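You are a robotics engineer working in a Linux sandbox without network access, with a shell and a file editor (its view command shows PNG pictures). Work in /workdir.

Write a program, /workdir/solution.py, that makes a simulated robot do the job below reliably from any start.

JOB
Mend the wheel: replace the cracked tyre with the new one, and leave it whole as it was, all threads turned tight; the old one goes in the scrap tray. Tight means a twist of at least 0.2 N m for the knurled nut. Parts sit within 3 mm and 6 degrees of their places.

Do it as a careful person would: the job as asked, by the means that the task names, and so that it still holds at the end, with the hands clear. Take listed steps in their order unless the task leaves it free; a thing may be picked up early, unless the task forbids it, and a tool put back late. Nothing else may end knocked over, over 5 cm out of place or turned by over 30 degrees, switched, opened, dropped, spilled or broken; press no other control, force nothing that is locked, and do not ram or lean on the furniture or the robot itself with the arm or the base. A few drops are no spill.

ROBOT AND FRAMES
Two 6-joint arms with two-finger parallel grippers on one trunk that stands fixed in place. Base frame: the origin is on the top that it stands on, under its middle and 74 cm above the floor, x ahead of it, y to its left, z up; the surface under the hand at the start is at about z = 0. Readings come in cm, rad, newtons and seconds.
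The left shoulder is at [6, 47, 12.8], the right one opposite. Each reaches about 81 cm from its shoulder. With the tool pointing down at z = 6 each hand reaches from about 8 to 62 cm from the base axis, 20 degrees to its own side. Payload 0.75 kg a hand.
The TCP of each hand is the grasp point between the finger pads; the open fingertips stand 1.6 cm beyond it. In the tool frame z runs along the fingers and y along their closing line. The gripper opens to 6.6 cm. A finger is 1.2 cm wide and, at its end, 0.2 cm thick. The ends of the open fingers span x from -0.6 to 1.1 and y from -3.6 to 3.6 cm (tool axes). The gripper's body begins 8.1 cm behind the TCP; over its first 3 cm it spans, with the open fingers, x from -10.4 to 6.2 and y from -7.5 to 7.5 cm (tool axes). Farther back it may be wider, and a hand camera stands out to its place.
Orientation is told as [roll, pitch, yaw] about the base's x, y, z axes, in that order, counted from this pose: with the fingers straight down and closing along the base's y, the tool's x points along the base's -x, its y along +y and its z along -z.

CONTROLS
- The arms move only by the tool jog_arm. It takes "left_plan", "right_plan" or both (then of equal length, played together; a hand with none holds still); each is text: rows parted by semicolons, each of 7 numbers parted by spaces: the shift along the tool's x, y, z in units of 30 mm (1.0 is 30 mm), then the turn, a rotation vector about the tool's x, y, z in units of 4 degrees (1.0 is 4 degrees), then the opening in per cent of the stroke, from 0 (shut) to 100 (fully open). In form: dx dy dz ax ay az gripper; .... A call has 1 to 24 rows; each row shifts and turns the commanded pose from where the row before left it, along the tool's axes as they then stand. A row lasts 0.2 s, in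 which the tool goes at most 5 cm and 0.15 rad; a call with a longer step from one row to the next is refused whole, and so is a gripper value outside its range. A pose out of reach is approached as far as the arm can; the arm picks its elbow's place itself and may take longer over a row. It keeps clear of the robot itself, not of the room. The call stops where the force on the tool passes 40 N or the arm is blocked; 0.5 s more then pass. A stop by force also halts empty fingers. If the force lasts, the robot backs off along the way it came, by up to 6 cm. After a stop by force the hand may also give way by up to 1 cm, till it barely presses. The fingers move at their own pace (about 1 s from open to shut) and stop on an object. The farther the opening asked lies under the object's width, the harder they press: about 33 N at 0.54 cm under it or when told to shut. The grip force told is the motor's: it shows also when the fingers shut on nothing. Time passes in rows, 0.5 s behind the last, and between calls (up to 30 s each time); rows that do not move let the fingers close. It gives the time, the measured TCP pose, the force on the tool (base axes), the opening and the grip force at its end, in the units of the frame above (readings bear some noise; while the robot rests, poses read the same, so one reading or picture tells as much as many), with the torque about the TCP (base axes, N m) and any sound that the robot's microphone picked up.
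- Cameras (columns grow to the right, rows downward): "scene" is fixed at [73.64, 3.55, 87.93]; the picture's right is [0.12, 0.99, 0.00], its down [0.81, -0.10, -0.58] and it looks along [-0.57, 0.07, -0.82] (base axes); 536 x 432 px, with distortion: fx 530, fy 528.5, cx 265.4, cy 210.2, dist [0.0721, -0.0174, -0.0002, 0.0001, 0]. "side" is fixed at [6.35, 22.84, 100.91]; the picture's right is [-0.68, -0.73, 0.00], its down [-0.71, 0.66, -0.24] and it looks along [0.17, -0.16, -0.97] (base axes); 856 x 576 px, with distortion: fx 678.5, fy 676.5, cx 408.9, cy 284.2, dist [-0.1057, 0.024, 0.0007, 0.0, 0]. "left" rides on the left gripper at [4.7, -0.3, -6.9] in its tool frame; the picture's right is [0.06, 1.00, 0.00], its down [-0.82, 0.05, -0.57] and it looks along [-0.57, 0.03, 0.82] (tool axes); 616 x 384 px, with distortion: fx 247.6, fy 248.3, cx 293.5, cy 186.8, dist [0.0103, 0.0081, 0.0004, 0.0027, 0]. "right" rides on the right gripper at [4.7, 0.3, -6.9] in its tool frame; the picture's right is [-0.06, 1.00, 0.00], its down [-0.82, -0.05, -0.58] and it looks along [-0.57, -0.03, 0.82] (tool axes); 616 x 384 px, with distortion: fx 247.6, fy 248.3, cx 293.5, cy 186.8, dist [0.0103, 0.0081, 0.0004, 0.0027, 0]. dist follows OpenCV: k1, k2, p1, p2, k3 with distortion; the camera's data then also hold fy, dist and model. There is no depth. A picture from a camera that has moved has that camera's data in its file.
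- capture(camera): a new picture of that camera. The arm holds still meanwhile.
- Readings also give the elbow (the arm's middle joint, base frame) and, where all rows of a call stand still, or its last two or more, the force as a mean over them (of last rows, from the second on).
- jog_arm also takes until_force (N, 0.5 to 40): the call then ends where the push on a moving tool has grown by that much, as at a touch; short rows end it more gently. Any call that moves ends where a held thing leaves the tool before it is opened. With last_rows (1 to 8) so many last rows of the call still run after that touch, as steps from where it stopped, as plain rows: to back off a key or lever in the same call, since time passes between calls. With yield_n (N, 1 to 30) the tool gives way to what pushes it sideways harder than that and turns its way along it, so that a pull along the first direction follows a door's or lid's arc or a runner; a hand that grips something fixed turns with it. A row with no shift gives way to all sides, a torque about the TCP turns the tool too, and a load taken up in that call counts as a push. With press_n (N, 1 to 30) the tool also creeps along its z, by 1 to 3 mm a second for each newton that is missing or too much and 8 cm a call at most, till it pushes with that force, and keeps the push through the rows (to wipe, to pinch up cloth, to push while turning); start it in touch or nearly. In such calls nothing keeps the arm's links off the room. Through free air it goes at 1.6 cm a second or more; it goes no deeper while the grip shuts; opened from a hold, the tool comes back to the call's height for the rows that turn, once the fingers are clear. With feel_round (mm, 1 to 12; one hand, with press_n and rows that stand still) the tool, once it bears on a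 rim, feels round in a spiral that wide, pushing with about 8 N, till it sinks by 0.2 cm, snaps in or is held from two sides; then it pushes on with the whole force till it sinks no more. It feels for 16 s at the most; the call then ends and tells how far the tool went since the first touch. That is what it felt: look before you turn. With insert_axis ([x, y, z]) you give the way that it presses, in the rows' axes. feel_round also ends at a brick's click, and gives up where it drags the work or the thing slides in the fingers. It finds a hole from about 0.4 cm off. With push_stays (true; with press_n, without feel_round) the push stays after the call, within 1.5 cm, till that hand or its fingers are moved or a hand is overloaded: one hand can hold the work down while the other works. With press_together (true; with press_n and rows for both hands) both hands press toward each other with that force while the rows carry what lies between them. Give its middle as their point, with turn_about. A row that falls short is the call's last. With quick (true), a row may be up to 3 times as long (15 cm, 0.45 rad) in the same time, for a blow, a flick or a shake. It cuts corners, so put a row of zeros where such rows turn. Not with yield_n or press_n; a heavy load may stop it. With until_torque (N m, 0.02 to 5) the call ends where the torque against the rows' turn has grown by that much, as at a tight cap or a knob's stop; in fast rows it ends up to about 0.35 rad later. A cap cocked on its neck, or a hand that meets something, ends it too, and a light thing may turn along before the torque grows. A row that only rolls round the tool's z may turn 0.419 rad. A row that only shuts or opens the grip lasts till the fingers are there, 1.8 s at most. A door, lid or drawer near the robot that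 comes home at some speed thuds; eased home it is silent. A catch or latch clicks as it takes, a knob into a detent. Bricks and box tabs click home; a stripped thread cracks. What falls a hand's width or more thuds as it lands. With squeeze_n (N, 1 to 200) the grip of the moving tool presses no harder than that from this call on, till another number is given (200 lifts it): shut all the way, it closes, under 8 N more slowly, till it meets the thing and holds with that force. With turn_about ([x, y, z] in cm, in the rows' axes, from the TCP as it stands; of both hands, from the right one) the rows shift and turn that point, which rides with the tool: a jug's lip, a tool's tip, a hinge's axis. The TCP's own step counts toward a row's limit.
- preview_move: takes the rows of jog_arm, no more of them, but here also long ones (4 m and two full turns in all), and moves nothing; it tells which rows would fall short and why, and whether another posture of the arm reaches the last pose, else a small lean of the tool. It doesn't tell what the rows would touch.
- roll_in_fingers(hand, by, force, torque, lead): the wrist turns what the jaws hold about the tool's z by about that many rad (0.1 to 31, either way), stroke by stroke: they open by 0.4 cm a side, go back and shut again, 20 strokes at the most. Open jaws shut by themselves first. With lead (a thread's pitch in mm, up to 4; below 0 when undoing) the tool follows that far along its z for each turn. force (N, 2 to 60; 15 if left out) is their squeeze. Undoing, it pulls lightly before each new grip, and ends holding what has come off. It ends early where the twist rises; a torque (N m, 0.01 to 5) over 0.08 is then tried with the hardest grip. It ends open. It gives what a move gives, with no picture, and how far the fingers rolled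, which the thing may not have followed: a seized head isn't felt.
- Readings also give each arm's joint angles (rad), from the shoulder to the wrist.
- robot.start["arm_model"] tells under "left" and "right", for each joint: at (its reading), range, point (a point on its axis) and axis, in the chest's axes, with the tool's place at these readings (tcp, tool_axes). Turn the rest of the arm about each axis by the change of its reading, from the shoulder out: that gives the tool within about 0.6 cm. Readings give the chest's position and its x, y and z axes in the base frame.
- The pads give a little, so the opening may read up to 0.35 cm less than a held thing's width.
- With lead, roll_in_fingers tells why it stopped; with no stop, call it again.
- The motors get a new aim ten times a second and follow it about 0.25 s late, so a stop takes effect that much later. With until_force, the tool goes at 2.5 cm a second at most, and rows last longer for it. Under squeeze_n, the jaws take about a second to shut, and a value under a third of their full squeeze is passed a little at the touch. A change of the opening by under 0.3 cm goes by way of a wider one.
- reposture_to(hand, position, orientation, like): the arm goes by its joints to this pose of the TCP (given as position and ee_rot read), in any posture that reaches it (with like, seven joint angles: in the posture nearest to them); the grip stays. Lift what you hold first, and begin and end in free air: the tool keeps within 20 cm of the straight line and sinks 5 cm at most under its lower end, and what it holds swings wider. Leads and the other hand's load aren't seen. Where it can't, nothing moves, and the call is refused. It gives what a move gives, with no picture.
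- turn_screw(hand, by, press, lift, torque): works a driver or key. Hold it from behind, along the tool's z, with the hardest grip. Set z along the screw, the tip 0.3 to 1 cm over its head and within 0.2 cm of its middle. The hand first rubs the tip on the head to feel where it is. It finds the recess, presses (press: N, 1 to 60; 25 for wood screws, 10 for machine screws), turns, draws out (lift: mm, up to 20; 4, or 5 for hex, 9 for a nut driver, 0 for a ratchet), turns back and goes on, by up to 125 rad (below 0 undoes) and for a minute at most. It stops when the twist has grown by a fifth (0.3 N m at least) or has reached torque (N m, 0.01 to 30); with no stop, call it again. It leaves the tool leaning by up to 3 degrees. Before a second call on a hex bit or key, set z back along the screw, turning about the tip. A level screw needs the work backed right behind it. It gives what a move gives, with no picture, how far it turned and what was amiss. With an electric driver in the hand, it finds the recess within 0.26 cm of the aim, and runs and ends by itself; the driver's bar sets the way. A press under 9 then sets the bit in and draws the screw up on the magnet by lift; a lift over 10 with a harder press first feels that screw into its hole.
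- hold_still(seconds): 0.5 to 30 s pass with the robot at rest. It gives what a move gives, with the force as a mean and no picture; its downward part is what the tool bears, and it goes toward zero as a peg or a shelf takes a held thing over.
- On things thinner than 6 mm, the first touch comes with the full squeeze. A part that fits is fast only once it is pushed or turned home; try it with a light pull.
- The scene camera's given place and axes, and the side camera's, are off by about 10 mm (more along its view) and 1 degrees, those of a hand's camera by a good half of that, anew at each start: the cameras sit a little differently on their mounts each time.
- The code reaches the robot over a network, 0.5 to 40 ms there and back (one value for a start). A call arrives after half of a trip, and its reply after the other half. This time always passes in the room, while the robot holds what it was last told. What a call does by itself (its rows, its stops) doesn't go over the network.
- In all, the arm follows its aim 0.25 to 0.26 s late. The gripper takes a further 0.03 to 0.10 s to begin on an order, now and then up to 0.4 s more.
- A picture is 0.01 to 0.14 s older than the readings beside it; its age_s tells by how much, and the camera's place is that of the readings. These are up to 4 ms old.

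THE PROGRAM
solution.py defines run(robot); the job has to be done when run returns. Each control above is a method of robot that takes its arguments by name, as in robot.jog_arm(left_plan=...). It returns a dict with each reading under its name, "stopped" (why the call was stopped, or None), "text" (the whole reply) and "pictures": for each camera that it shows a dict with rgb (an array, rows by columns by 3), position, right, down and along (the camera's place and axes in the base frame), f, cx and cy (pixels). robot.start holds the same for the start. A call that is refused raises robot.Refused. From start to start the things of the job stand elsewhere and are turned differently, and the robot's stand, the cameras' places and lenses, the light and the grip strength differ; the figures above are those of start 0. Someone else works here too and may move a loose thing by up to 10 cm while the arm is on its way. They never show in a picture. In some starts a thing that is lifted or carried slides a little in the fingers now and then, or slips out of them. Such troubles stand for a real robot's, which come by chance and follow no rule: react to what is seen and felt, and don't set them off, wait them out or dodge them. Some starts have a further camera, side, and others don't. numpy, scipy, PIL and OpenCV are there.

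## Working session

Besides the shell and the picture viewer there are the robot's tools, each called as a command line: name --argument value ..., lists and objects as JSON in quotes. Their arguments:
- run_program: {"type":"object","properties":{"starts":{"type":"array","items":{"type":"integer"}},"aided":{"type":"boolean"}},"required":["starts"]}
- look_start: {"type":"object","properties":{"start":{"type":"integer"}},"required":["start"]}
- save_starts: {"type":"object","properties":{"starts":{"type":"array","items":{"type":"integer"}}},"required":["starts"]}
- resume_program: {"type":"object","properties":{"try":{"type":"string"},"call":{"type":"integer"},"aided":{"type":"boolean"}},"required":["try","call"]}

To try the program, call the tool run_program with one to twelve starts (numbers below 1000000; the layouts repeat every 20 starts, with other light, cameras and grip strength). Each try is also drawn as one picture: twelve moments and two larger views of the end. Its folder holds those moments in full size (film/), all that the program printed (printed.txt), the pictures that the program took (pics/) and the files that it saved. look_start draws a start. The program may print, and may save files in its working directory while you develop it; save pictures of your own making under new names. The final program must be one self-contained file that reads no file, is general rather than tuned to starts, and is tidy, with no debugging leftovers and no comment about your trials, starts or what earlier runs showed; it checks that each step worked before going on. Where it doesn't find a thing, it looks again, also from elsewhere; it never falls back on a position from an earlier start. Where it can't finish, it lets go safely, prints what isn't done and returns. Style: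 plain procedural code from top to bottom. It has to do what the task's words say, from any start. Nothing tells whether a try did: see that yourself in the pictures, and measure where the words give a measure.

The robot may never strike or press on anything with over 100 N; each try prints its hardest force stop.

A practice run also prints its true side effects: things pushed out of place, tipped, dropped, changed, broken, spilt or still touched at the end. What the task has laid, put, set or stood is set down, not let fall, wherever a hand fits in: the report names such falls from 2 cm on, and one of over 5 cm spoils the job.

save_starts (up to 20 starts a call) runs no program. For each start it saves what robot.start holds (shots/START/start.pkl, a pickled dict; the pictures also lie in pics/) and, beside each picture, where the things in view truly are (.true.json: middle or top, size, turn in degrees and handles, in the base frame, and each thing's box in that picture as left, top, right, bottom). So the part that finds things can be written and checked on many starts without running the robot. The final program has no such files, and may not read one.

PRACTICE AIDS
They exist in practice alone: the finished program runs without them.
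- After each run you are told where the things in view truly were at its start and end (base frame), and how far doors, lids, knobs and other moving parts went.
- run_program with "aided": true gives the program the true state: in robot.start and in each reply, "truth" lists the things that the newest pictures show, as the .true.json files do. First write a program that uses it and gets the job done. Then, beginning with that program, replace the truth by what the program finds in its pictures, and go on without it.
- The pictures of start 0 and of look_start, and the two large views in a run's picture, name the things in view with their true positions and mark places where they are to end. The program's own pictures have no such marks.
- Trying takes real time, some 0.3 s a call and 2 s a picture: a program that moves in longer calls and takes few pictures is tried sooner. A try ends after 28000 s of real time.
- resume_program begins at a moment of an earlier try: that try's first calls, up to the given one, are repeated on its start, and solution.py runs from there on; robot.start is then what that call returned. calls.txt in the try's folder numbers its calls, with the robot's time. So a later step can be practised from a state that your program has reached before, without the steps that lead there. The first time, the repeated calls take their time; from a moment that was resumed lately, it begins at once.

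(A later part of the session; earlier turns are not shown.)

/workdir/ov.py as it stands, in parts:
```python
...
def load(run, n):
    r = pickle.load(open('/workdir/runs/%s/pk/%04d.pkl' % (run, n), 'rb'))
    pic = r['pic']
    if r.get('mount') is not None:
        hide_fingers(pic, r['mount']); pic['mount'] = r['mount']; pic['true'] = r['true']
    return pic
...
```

```bash
cd /workdir; ls runs/058_start73/pics | head -20; cat runs/058_start73/pics/$(ls runs/058_start73/pics | grep json | sed -n 20p); echo; python3 - <<'E'
import glob,re
for d in sorted(glob.glob('runs/058_start*')):
    L=[l.split() for l in open(d+'/calls.txt')]
    caps=[i for i,l in enumerate(L) if l[-1]=='capture']
    gaps=[b-a-1 for a,b in zip(caps,caps[1:])]
    print(d[-2:],L[-1][1],len(caps),' '.join(map(str,gaps)))
E
```

```text
000_left.json
000_left.png
000_right.json
000_right.png
000_scene.json
000_scene.png
000_side.json
000_side.png
004_scene.json
004_scene.png
007_left.json
007_left.png
009_left.json
009_left.png
011_left.json
011_left.png
014_left.json
014_left.png
016_left.json
016_left.png
{"position": [18.33, -16.72, 12.84], "right": [-0.9476, 0.3193, 0.0097], "down": [0.2482, 0.7166, 0.6519], "along": [0.2013, 0.6201, -0.7582], "f": 247.6, "cx": 293.5, "cy": 186.8, "fy": 248.3, "dist": [0.0103, 0.0081, 0.0004, 0.0027, 0], "model": "radial", "age_s": 0.029}
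62 910.8 80 2 1 1 1 1 3 1 1 1 1 3 26 1 3 8 3 22 1 3 8 4 25 1 3 8 3 2 1 3 8 3 10 4 3 0 2 16 4 2 1 1 3 18 2 2 3 2 1 3 14 16 2 2 2 2 1 2 2 1 3 1 8 46 3 2 1 1 2 1 11 30 2 3 2 4 2 1 10 41
63 957.2 84 2 1 1 1 1 3 1 1 1 1 2 26 1 3 8 4 24 1 3 8 3 23 1 3 8 3 4 1 3 9 2 7 4 3 0 2 17 5 2 2 2 1 2 2 2 3 20 3 3 2 1 5 3 21 2 2 3 2 1 3 1 26 39 2 2 1 2 2 1 23 2 14 35 3 3 2 3 2 1 11 2 15 38
65 940.7 83 2 1 1 1 1 3 1 1 1 1 2 23 1 3 7 3 21 1 4 7 3 19 1 3 8 3 3 1 3 9 3 7 4 3 0 2 17 3 2 2 1 2 2 2 4 34 2 2 2 2 1 3 26 2 2 3 1 1 2 1 7 2 8 48 2 2 2 2 4 1 17 44 2 3 2 1 2 1 6 2 9 32
66 879.7 76 2 1 1 1 1 3 1 1 1 1 3 21 1 3 10 4 28 1 3 8 3 22 1 3 9 3 4 1 3 8 3 5 4 2 0 2 16 3 2 2 3 4 22 2 2 3 2 3 3 30 2 2 2 1 3 3 1 15 45 2 2 2 3 2 1 11 40 3 2 2 2 3 1 13 34
72 914.2 81 2 1 1 1 1 3 1 1 1 1 3 27 1 3 9 4 26 1 3 8 3 26 1 3 8 3 7 1 3 8 3 9 5 3 0 2 18 4 2 2 1 3 18 2 2 3 2 3 4 14 2 2 2 1 3 2 1 22 38 2 2 2 1 2 1 3 2 1 10 28 3 2 1 3 2 1 10 2 9 47
73 1044.9 81 2 1 1 1 1 3 1 1 1 1 2 26 1 3 8 4 24 1 3 8 3 26 1 3 9 3 6 1 3 8 2 7 5 2 0 2 17 3 2 2 1 3 18 28 32 25 21 21 3 3 2 2 2 3 19 2 2 3 2 2 2 1 20 52 2 3 1 2 2 1 10 38 3 3 2 1 2 1 12 40
74 954.3 80 2 1 1 1 1 3 1 1 1 1 3 27 1 3 9 4 29 1 3 8 3 32 1 3 8 3 5 1 3 8 4 11 4 2 0 2 17 3 2 1 2 3 38 2 2 2 2 4 3 17 2 2 3 1 5 3 1 10 34 2 2 2 3 3 1 10 2 19 2 11 37 4 3 1 4 2 1 13 47
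75 944.7 84 2 1 1 1 1 3 1 1 1 1 3 23 1 3 7 4 19 1 3 8 3 21 1 3 8 3 4 1 4 8 3 4 5 3 0 2 16 4 4 2 2 3 8 8 3 3 2 2 1 5 19 2 3 2 1 2 4 27 2 2 2 1 2 3 1 8 33 4 2 1 2 3 1 9 43 3 2 1 2 3 1 27 35
76 900.8 76 2 1 1 1 1 3 1 1 1 1 2 28 1 3 7 4 20 1 3 8 3 24 1 4 8 4 2 1 3 9 2 8 5 3 0 2 17 5 2 2 1 4 28 2 3 2 2 1 3 15 2 2 3 1 2 2 1 21 39 2 2 1 2 2 1 25 35 3 2 1 1 2 1 11 35
77 922.7 76 2 1 1 1 1 3 1 1 1 1 3 30 1 3 8 3 22 1 3 9 3 22 1 4 8 4 3 1 3 9 3 6 5 3 0 2 18 4 3 2 2 3 18 3 3 2 2 1 4 15 2 2 3 1 5 2 1 27 45 2 3 2 3 3 1 9 39 3 2 2 3 2 1 20 38
78 912.2 76 2 1 1 1 1 3 1 1 1 1 2 28 1 3 8 3 23 1 3 8 4 21 1 3 7 3 2 1 3 8 2 8 4 2 0 2 15 3 2 1 5 3 29 2 4 2 1 2 3 18 2 2 2 2 4 2 1 11 40 3 2 1 4 3 1 17 39 2 2 1 2 3 1 27 38
79 935.0 82 2 1 1 1 1 3 1 1 1 1 2 27 1 3 8 3 23 1 3 8 4 27 1 3 7 3 6 1 3 8 2 6 5 3 0 2 18 3 2 2 3 3 19 2 4 2 2 3 3 24 2 2 2 1 3 2 1 21 33 3 2 2 1 3 1 10 2 10 47 2 3 2 3 2 1 17 2 8 2 12 31
```

```bash
cd /workdir; cat > /tmp/sheet.py <<'E'
import sys,glob,cv2,numpy as np,os
d,lo,hi,out=sys.argv[1],int(sys.argv[2]),int(sys.argv[3]),sys.argv[4]
fs=sorted(glob.glob(d+'/pics/*.png'),key=lambda f:int(os.path.basename(f).split('_')[0]))
fs=[f for f in fs if not os.path.basename(f).startswith('000')][lo:hi]
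ims=[]
for f in fs:
    im=cv2.resize(cv2.imread(f),(308,192)); cv2.putText(im,os.path.basename(f)[:-4],(4,14),0,0.5,(0,255,255),1); ims.append(im)
while len(ims)%5: ims.append(np.zeros_like(ims[0]))
cv2.imwrite(out,np.vstack([np.hstack(ims[i:i+5]) for i in range(0,len(ims),5)]))
E
python3 /tmp/sheet.py runs/058_start73 31 56 /tmp/s73.png; python3 /tmp/sheet.py runs/058_start63 31 61 /tmp/s63.png; python3 /tmp/sheet.py runs/058_start75 31 61 /tmp/s75.png
```

```text
(no output)
```

View /tmp/s73.png

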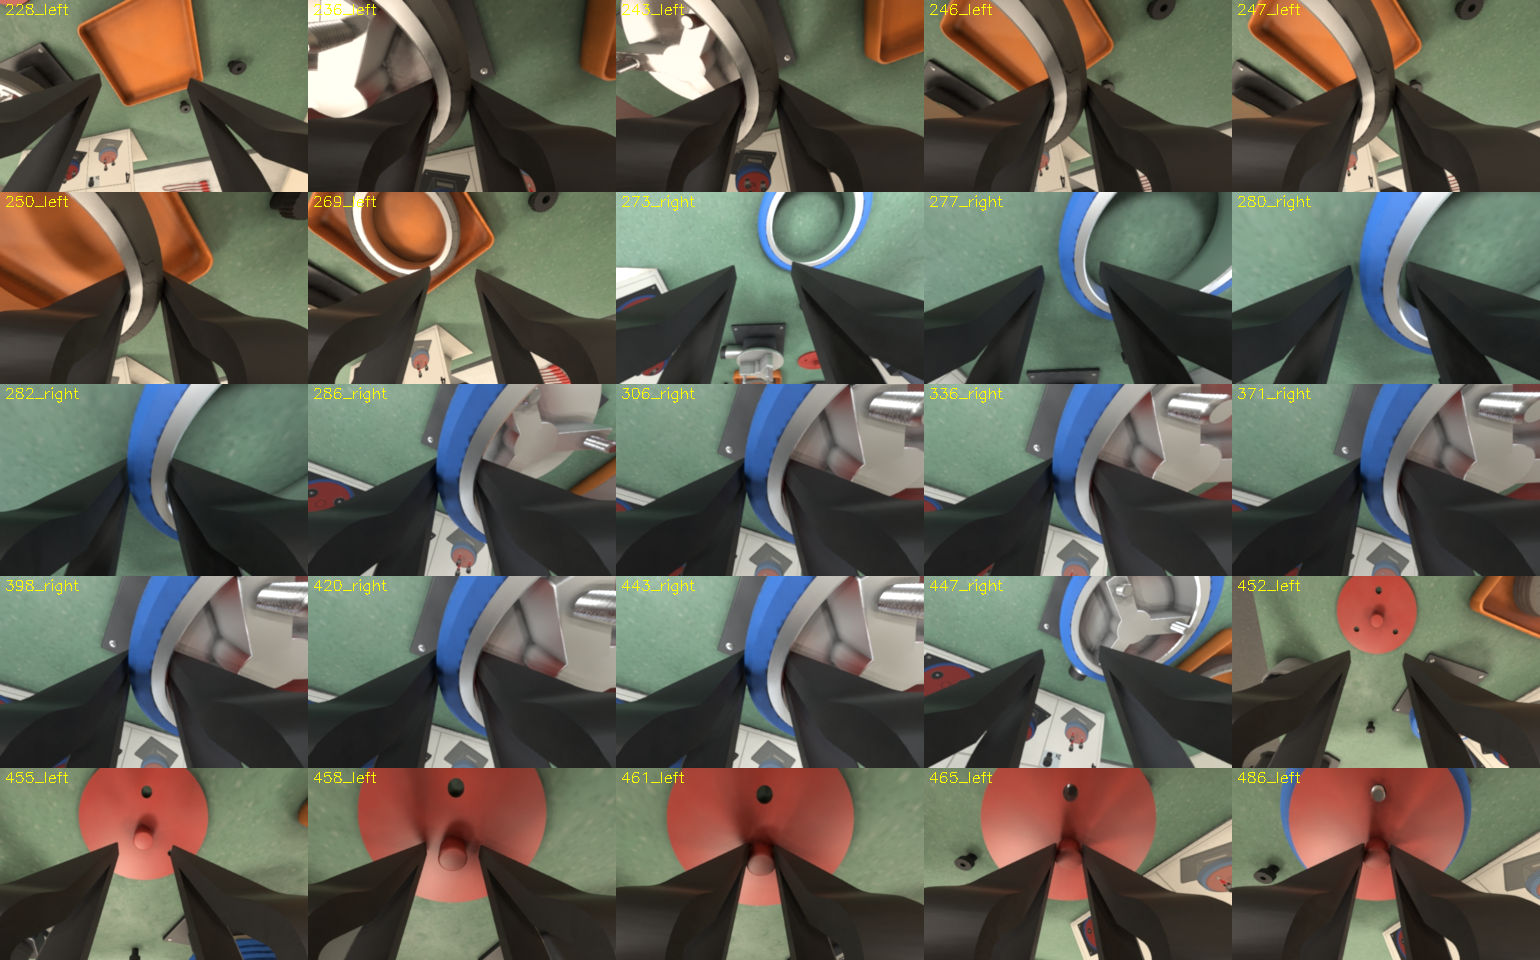

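```bash
cd /workdir; for n in 286 306 336 371 398 420 443 447; do python3 -c "
import json;j=json.load(open('runs/058_start73/pics/${n}_right.json'));print($n,j['position'],j['along'])"; done
```

```text
286 [29.96, -0.8, 19.3] [0.5676, 0.2531, -0.7834]
306 [29.66, -1.04, 14.64] [0.5786, 0.2904, -0.7621]
336 [29.64, -1.16, 15.1] [0.579, 0.3021, -0.7573]
371 [29.7, -1.13, 14.96] [0.5725, 0.2919, -0.7662]
398 [29.78, -1.21, 14.51] [0.5699, 0.2938, -0.7673]
420 [29.65, -1.37, 14.11] [0.5652, 0.2862, -0.7737]
443 [29.8, -1.17, 14.29] [0.5613, 0.2821, -0.7781]
447 [29.8, -1.11, 22.02] [0.5639, 0.2817, -0.7763]
```

View /tmp/s63.png

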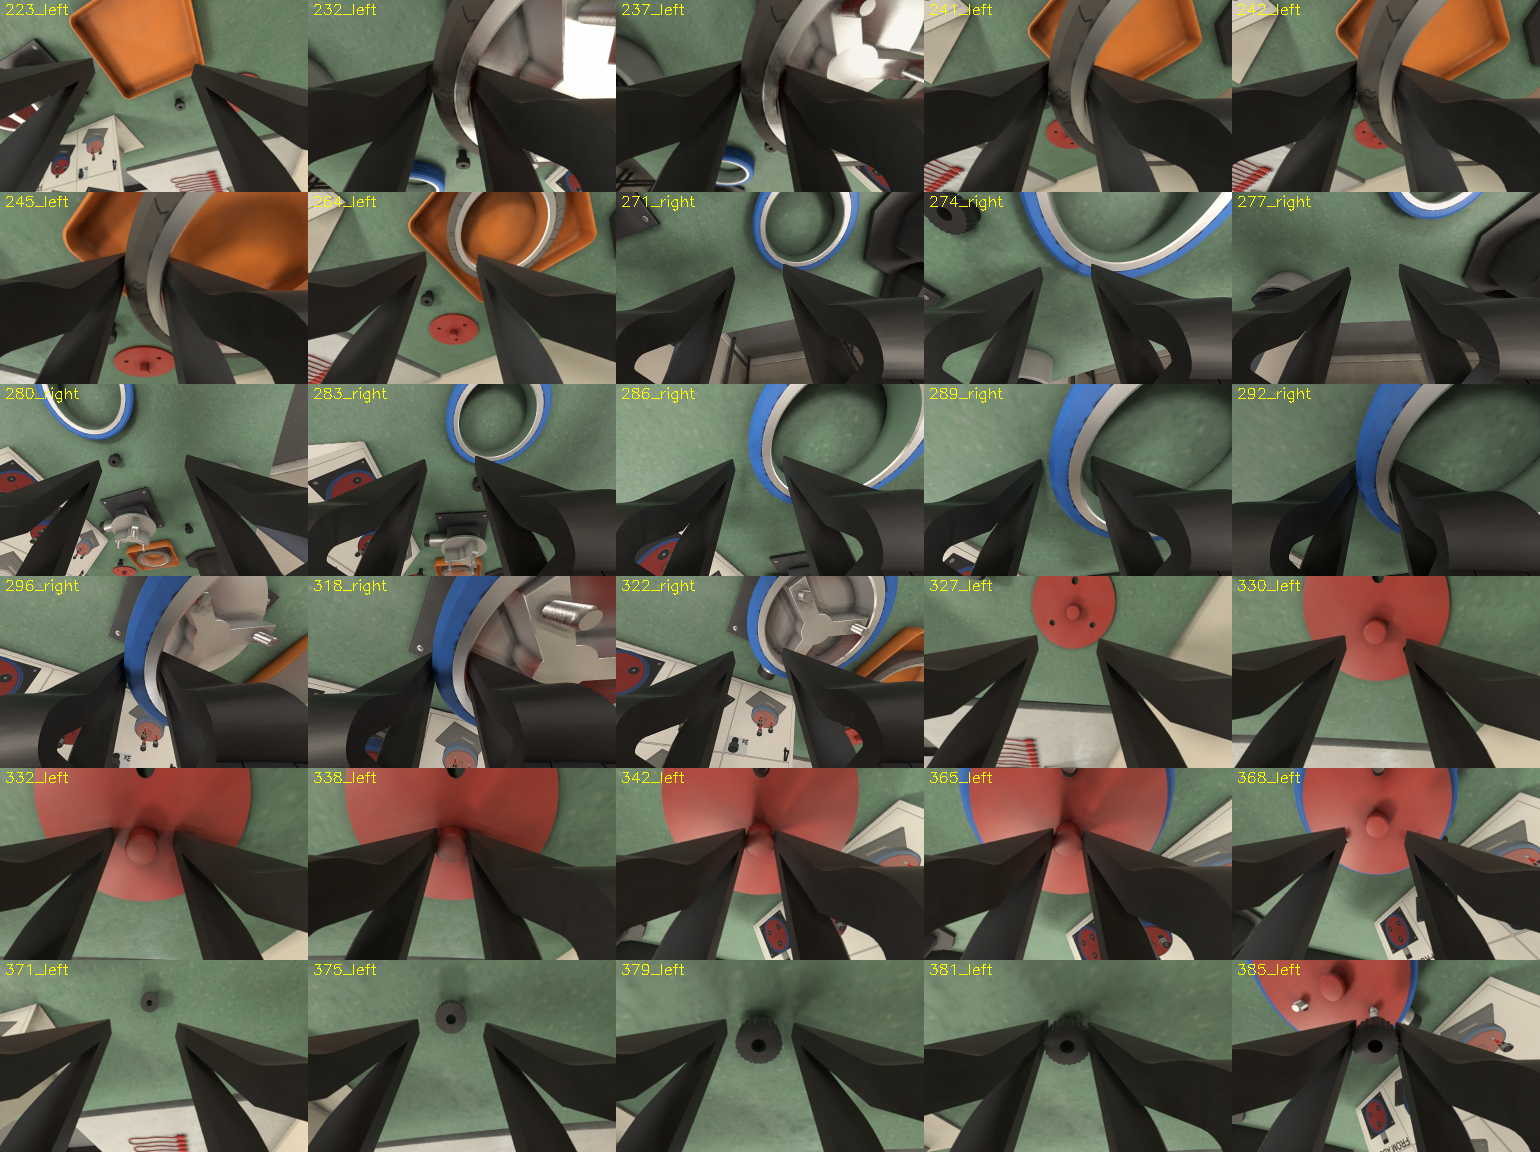

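View /tmp/s75.png

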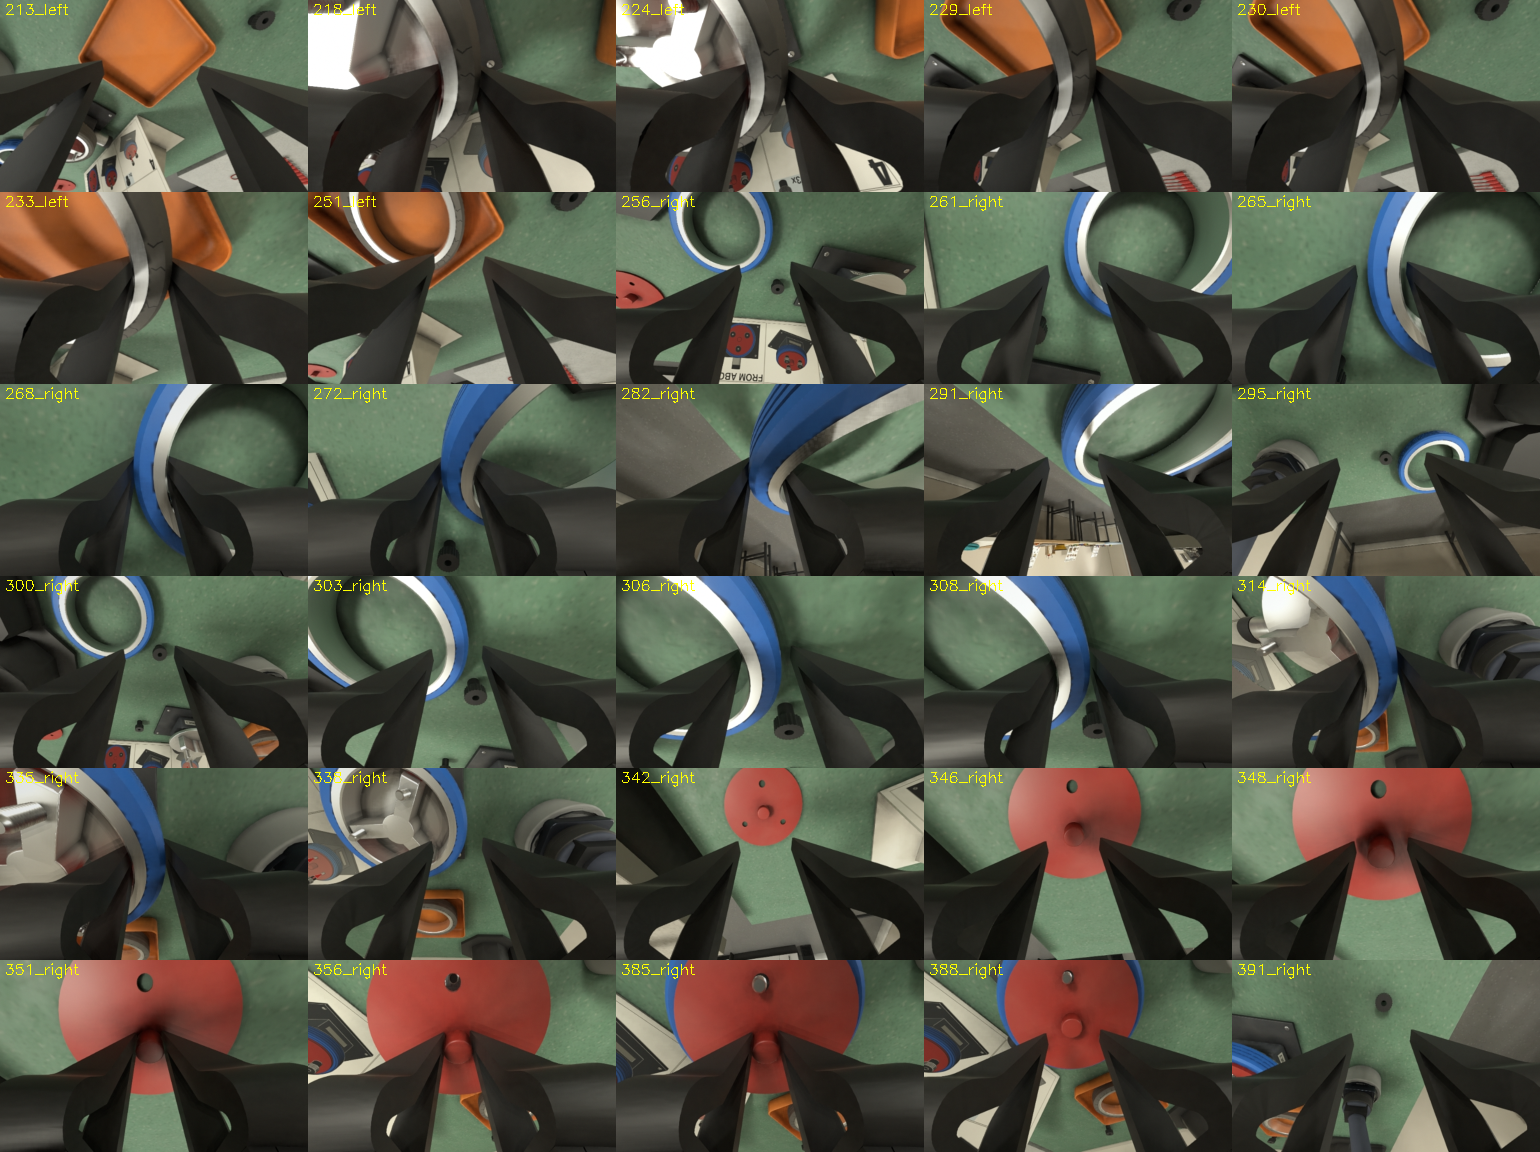

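```bash
cd /workdir; python3 - <<'E'
import glob,cv2,numpy as np
ims=[]
for d in sorted(glob.glob('runs/058_start*')):
    f=cv2.imread(d+'/film.png')
    im=cv2.imread(sorted(glob.glob(d+'/film/*.png'))[-1])
    im=cv2.resize(im,(402,324)); cv2.putText(im,d[-2:],(4,20),0,0.7,(0,255,255),2); ims.append(im)
cv2.imwrite('/tmp/ends.png',np.vstack([np.hstack(ims[i:i+4]) for i in range(0,12,4)]))
E
python3 /tmp/sheet.py runs/058_start65 36 86 /tmp/s65.png; python3 /tmp/sheet.py runs/058_start79 50 85 /tmp/s79.png
```

```text
(no output)
```

View /tmp/ends.png

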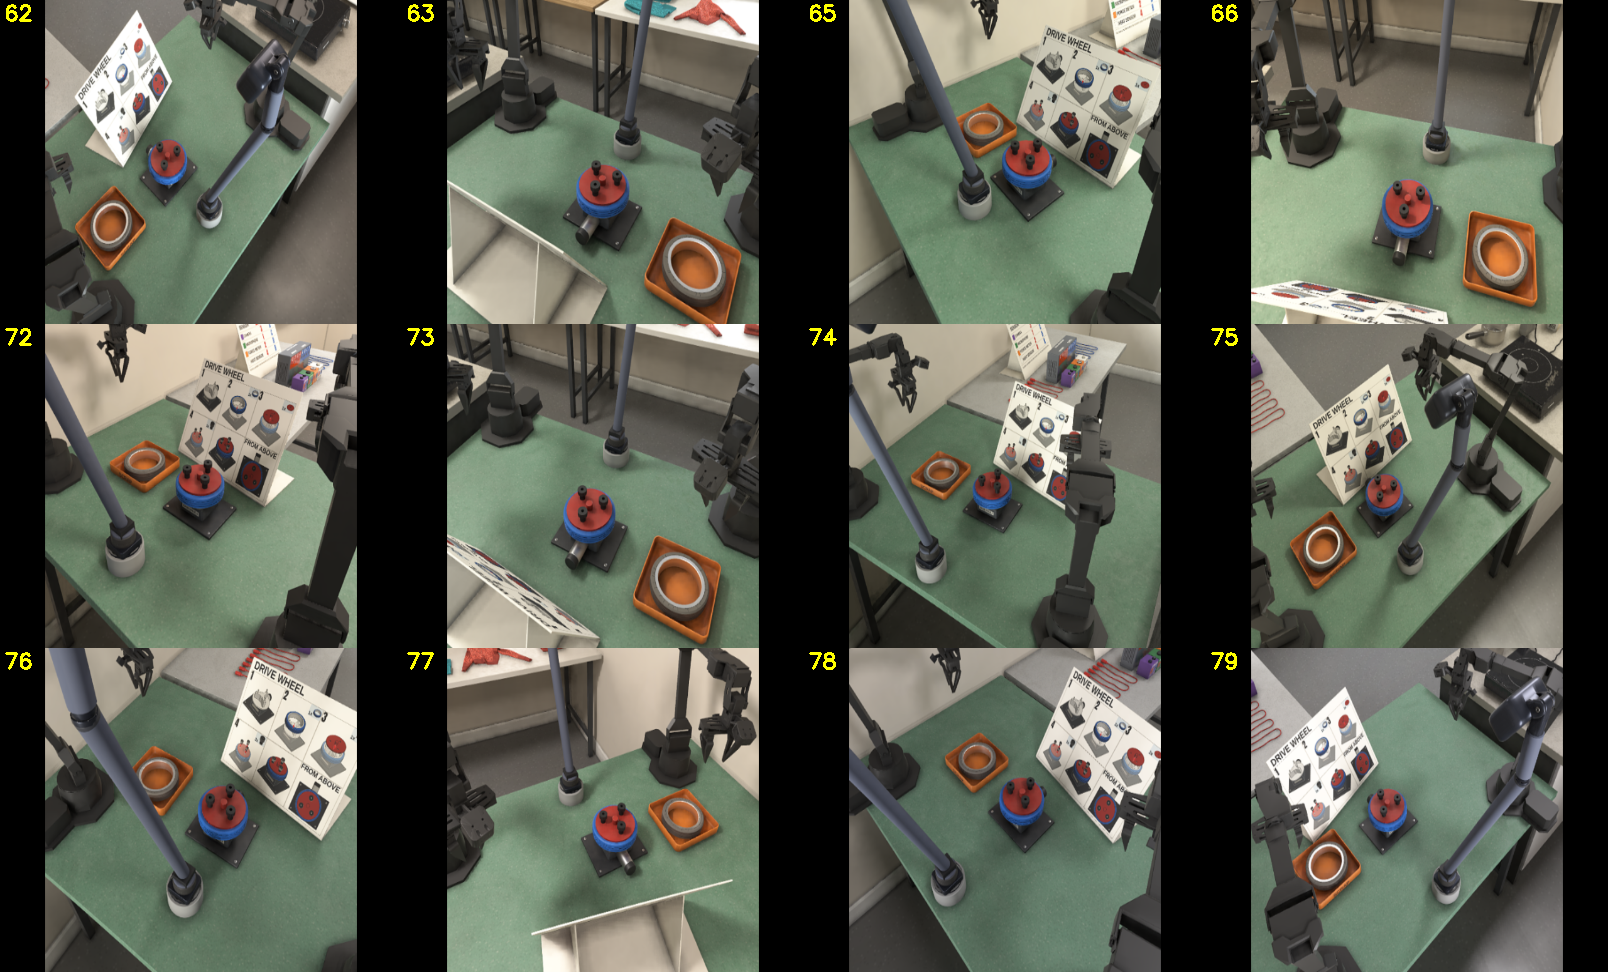

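View /tmp/s65.png

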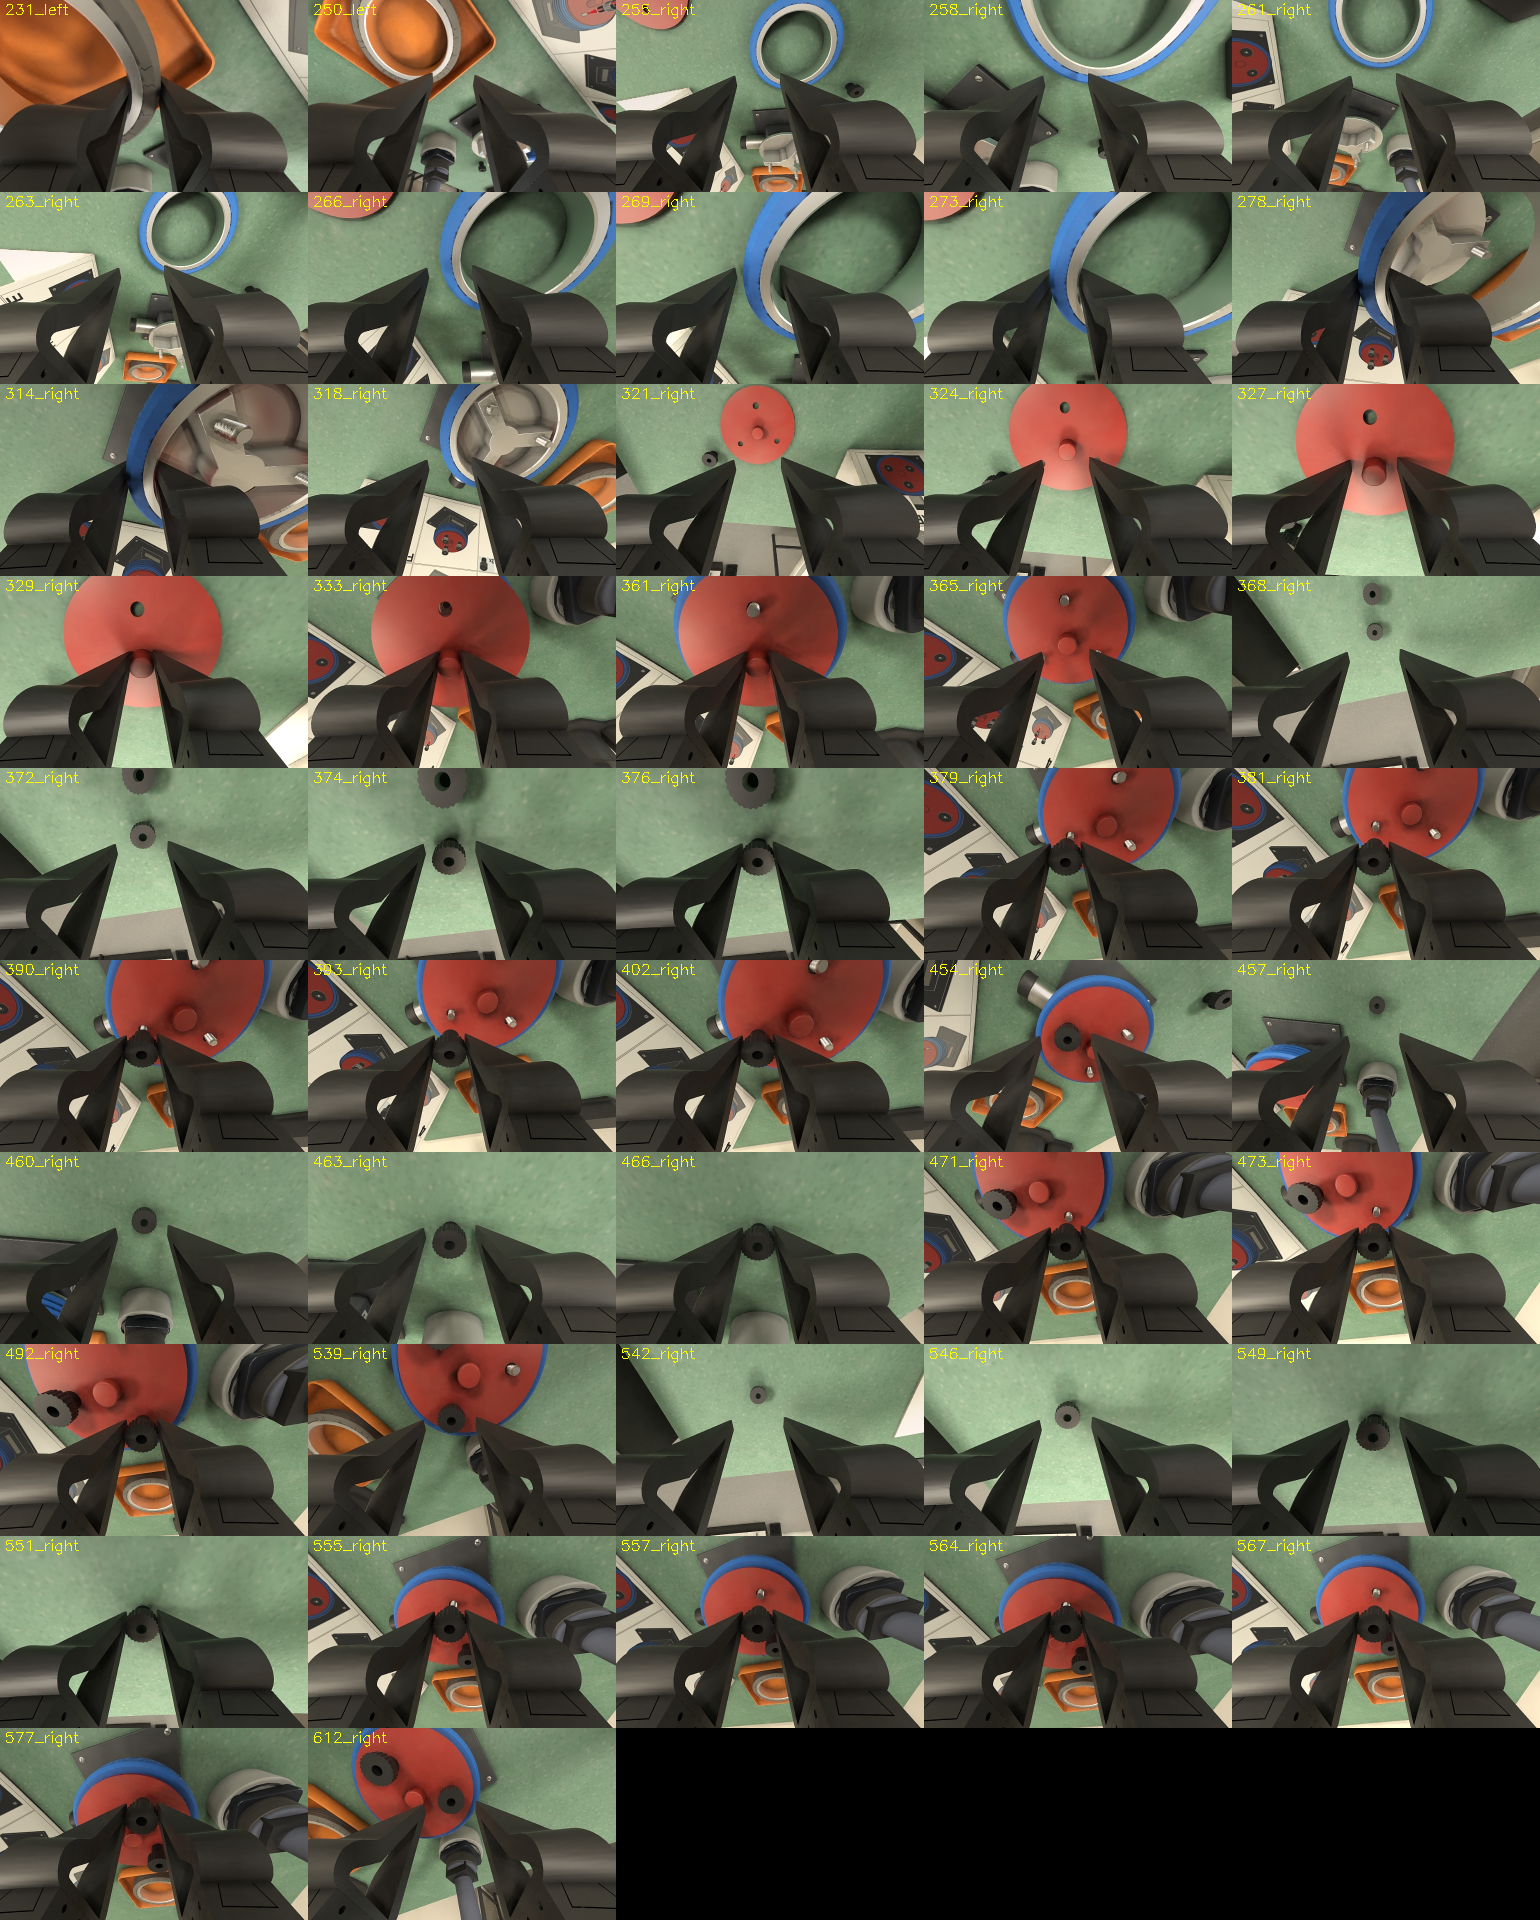

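View /tmp/s79.png

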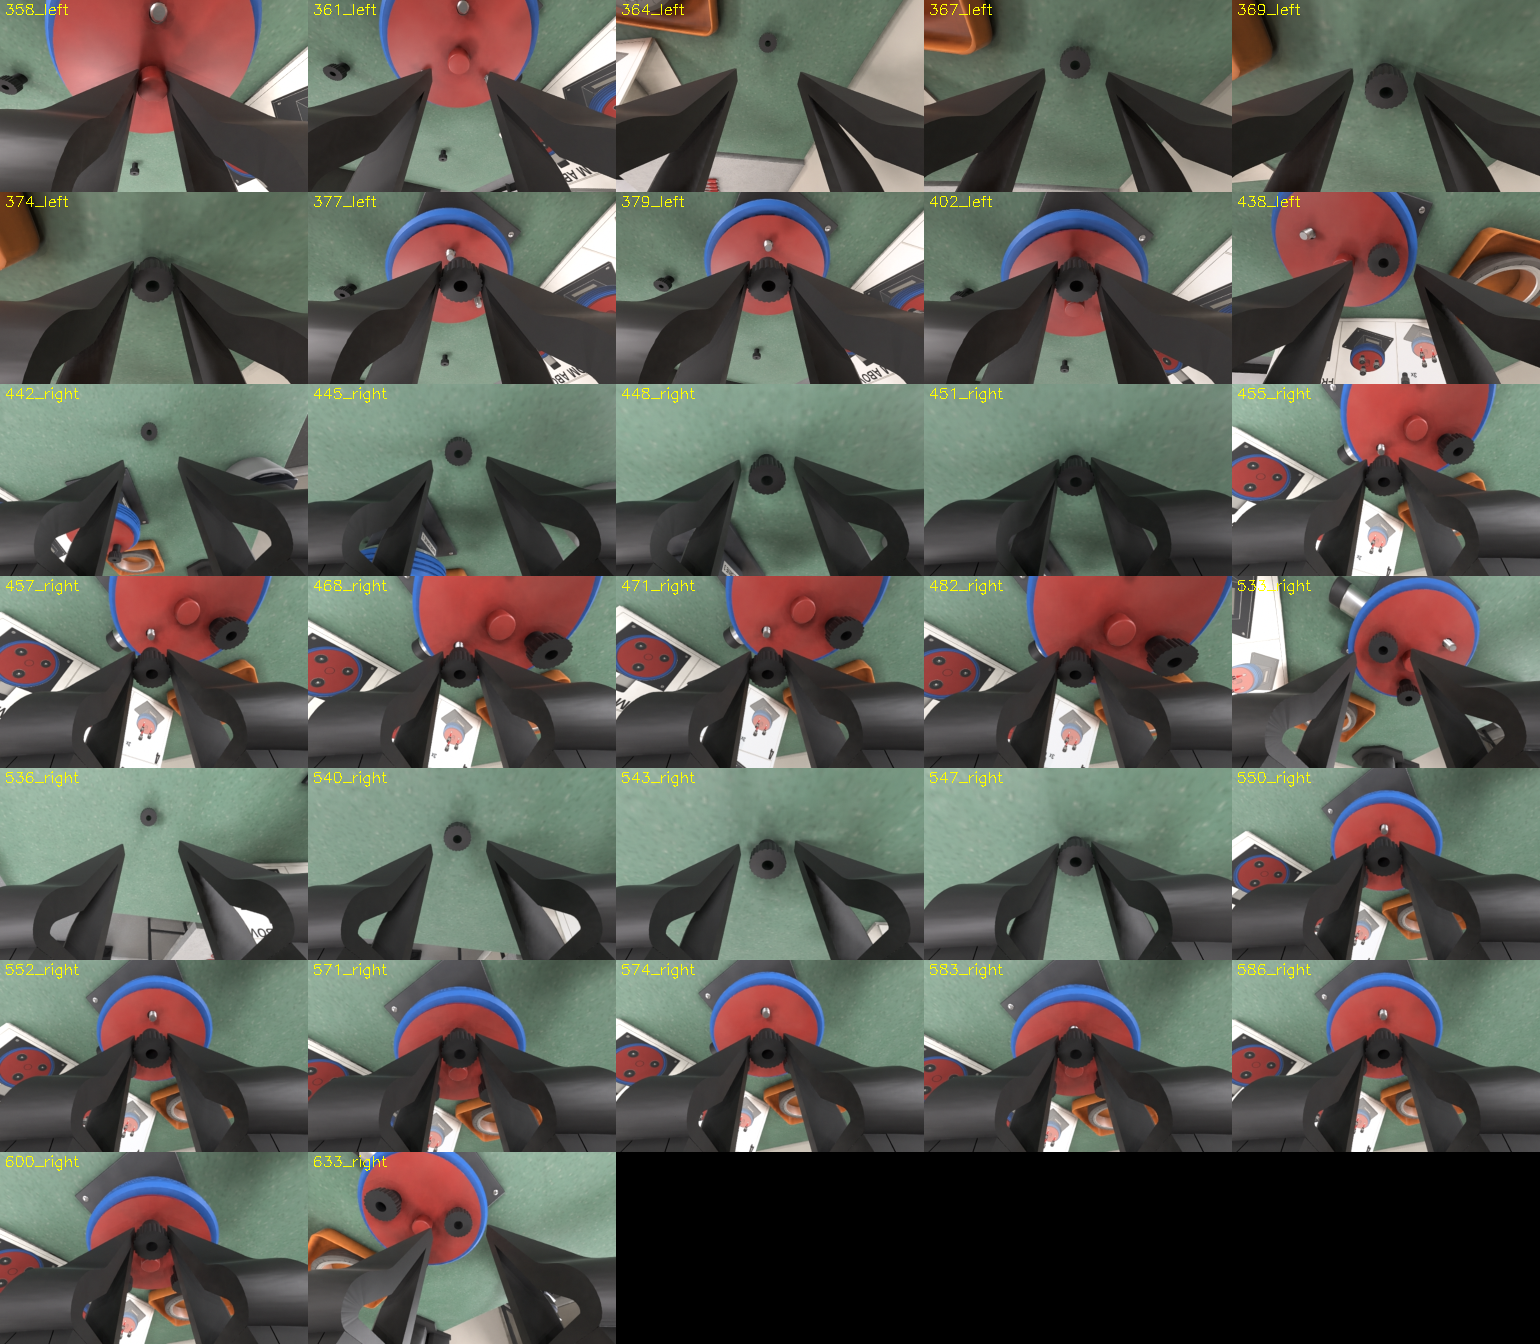

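```bash
cd /workdir; python3 /tmp/sheet.py runs/058_start62 43 68 /tmp/s62.png; python3 /tmp/sheet.py runs/058_start72 56 81 /tmp/s72.png; python3 - <<'E'
import cv2,numpy as np
cv2.imwrite('/tmp/s6272.png',np.vstack([cv2.imread('/tmp/s62.png'),cv2.imread('/tmp/s72.png')]))
E
for d in runs/058_start*; do cmp $d/solution.py solution.py || echo differs $d; done; python3 -c "import ast;ast.parse(open('solution.py').read());print('parses')"; grep -n -E "open\(|truth|pickle|imwrite|np\.load" solution.py
```

```text
parses
```

View /tmp/s6272.png

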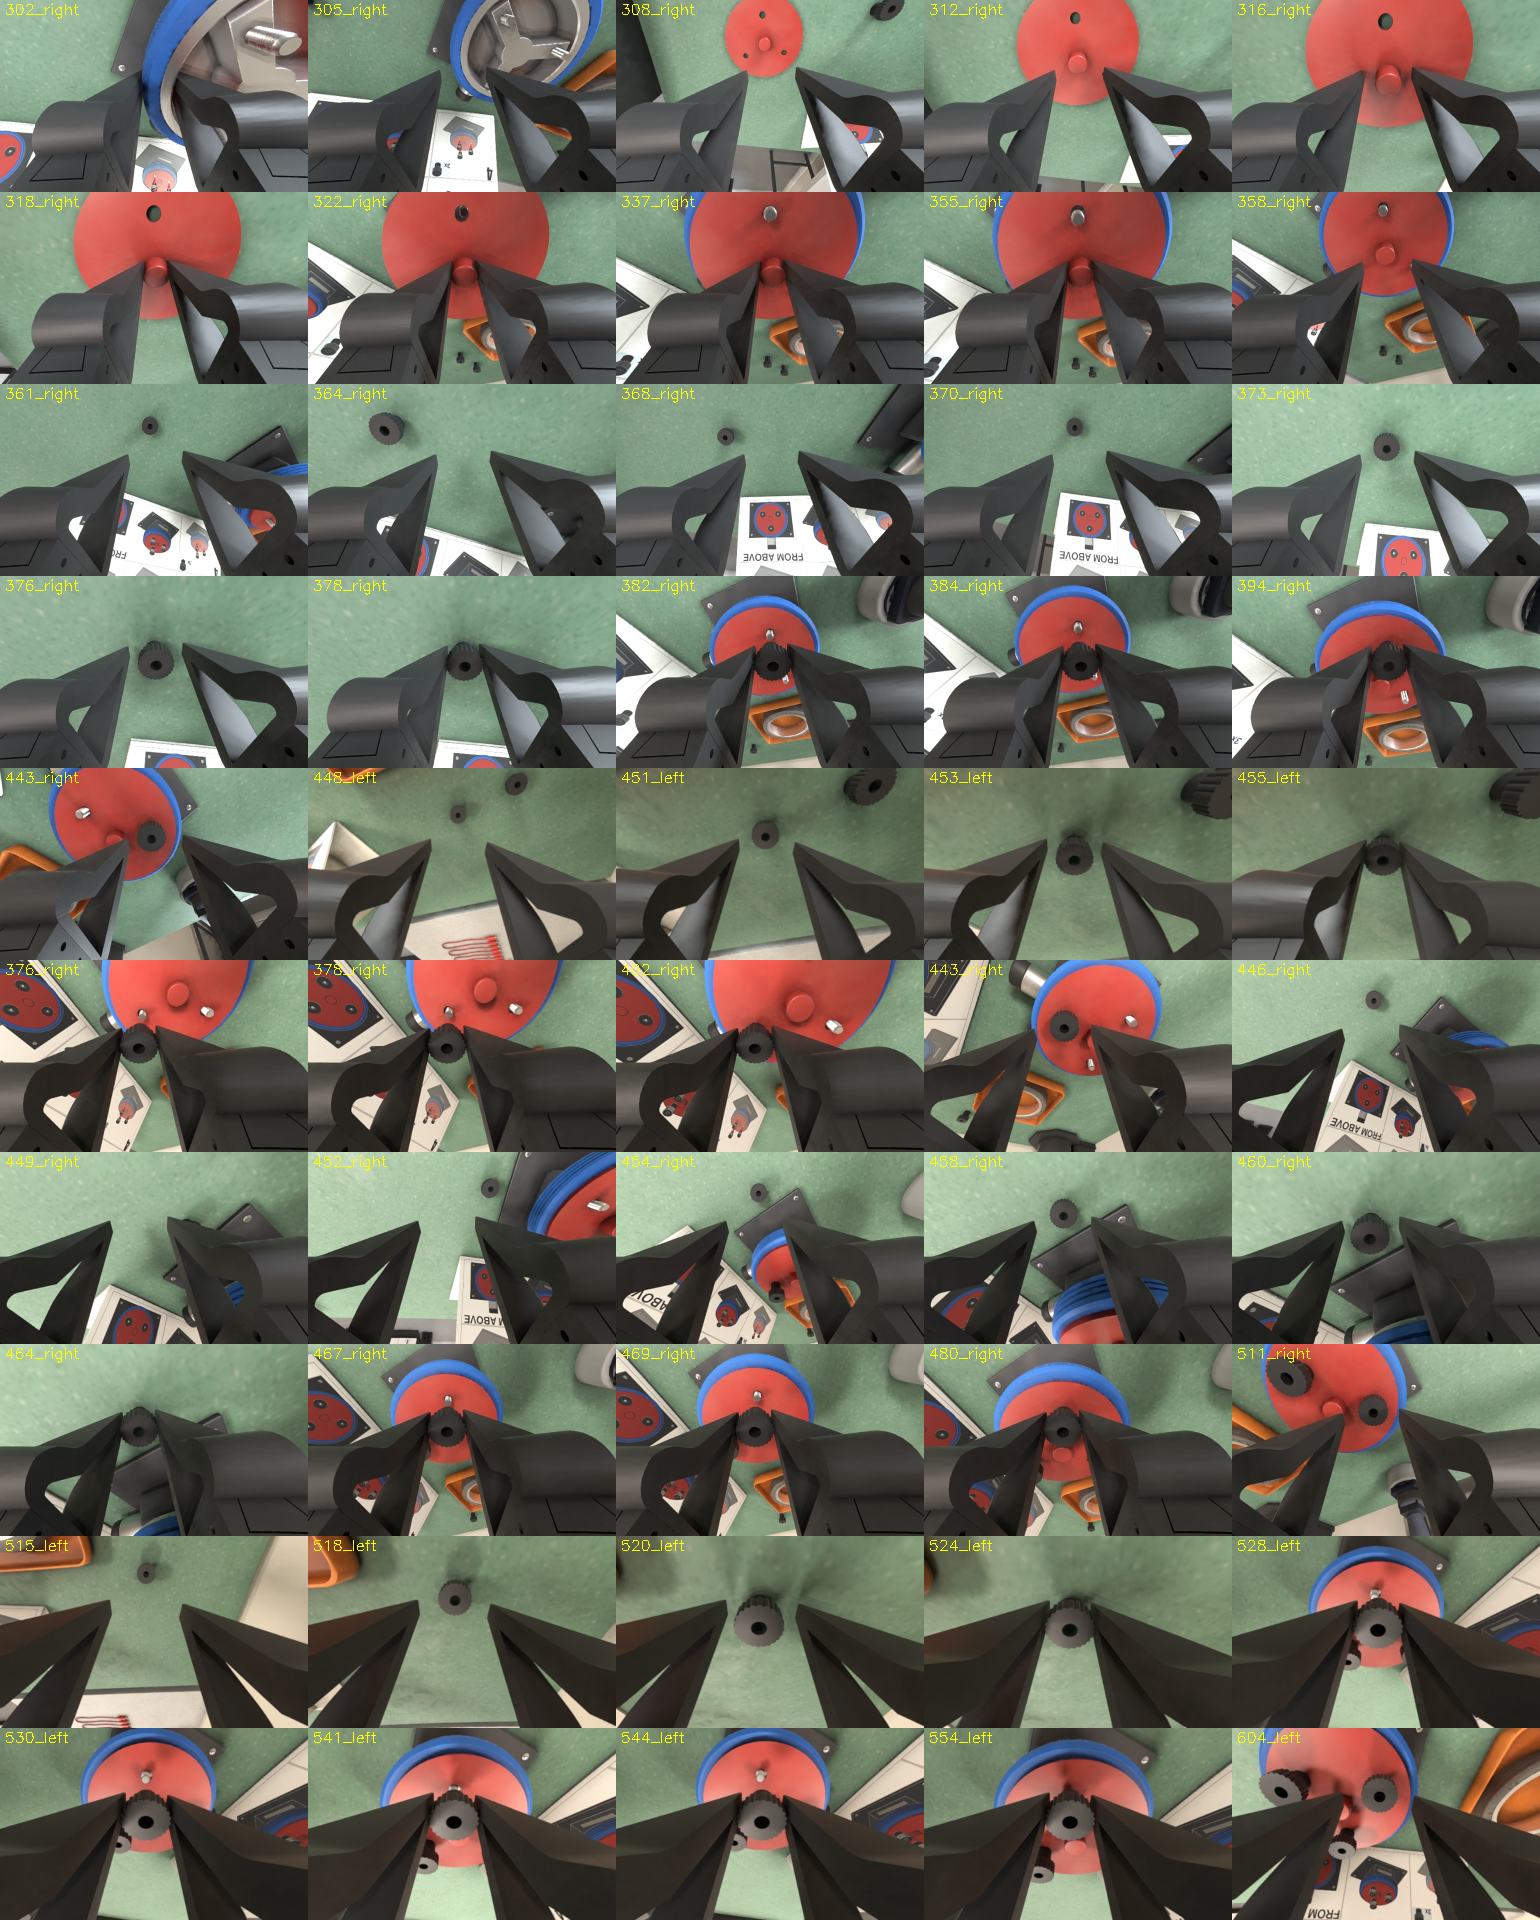

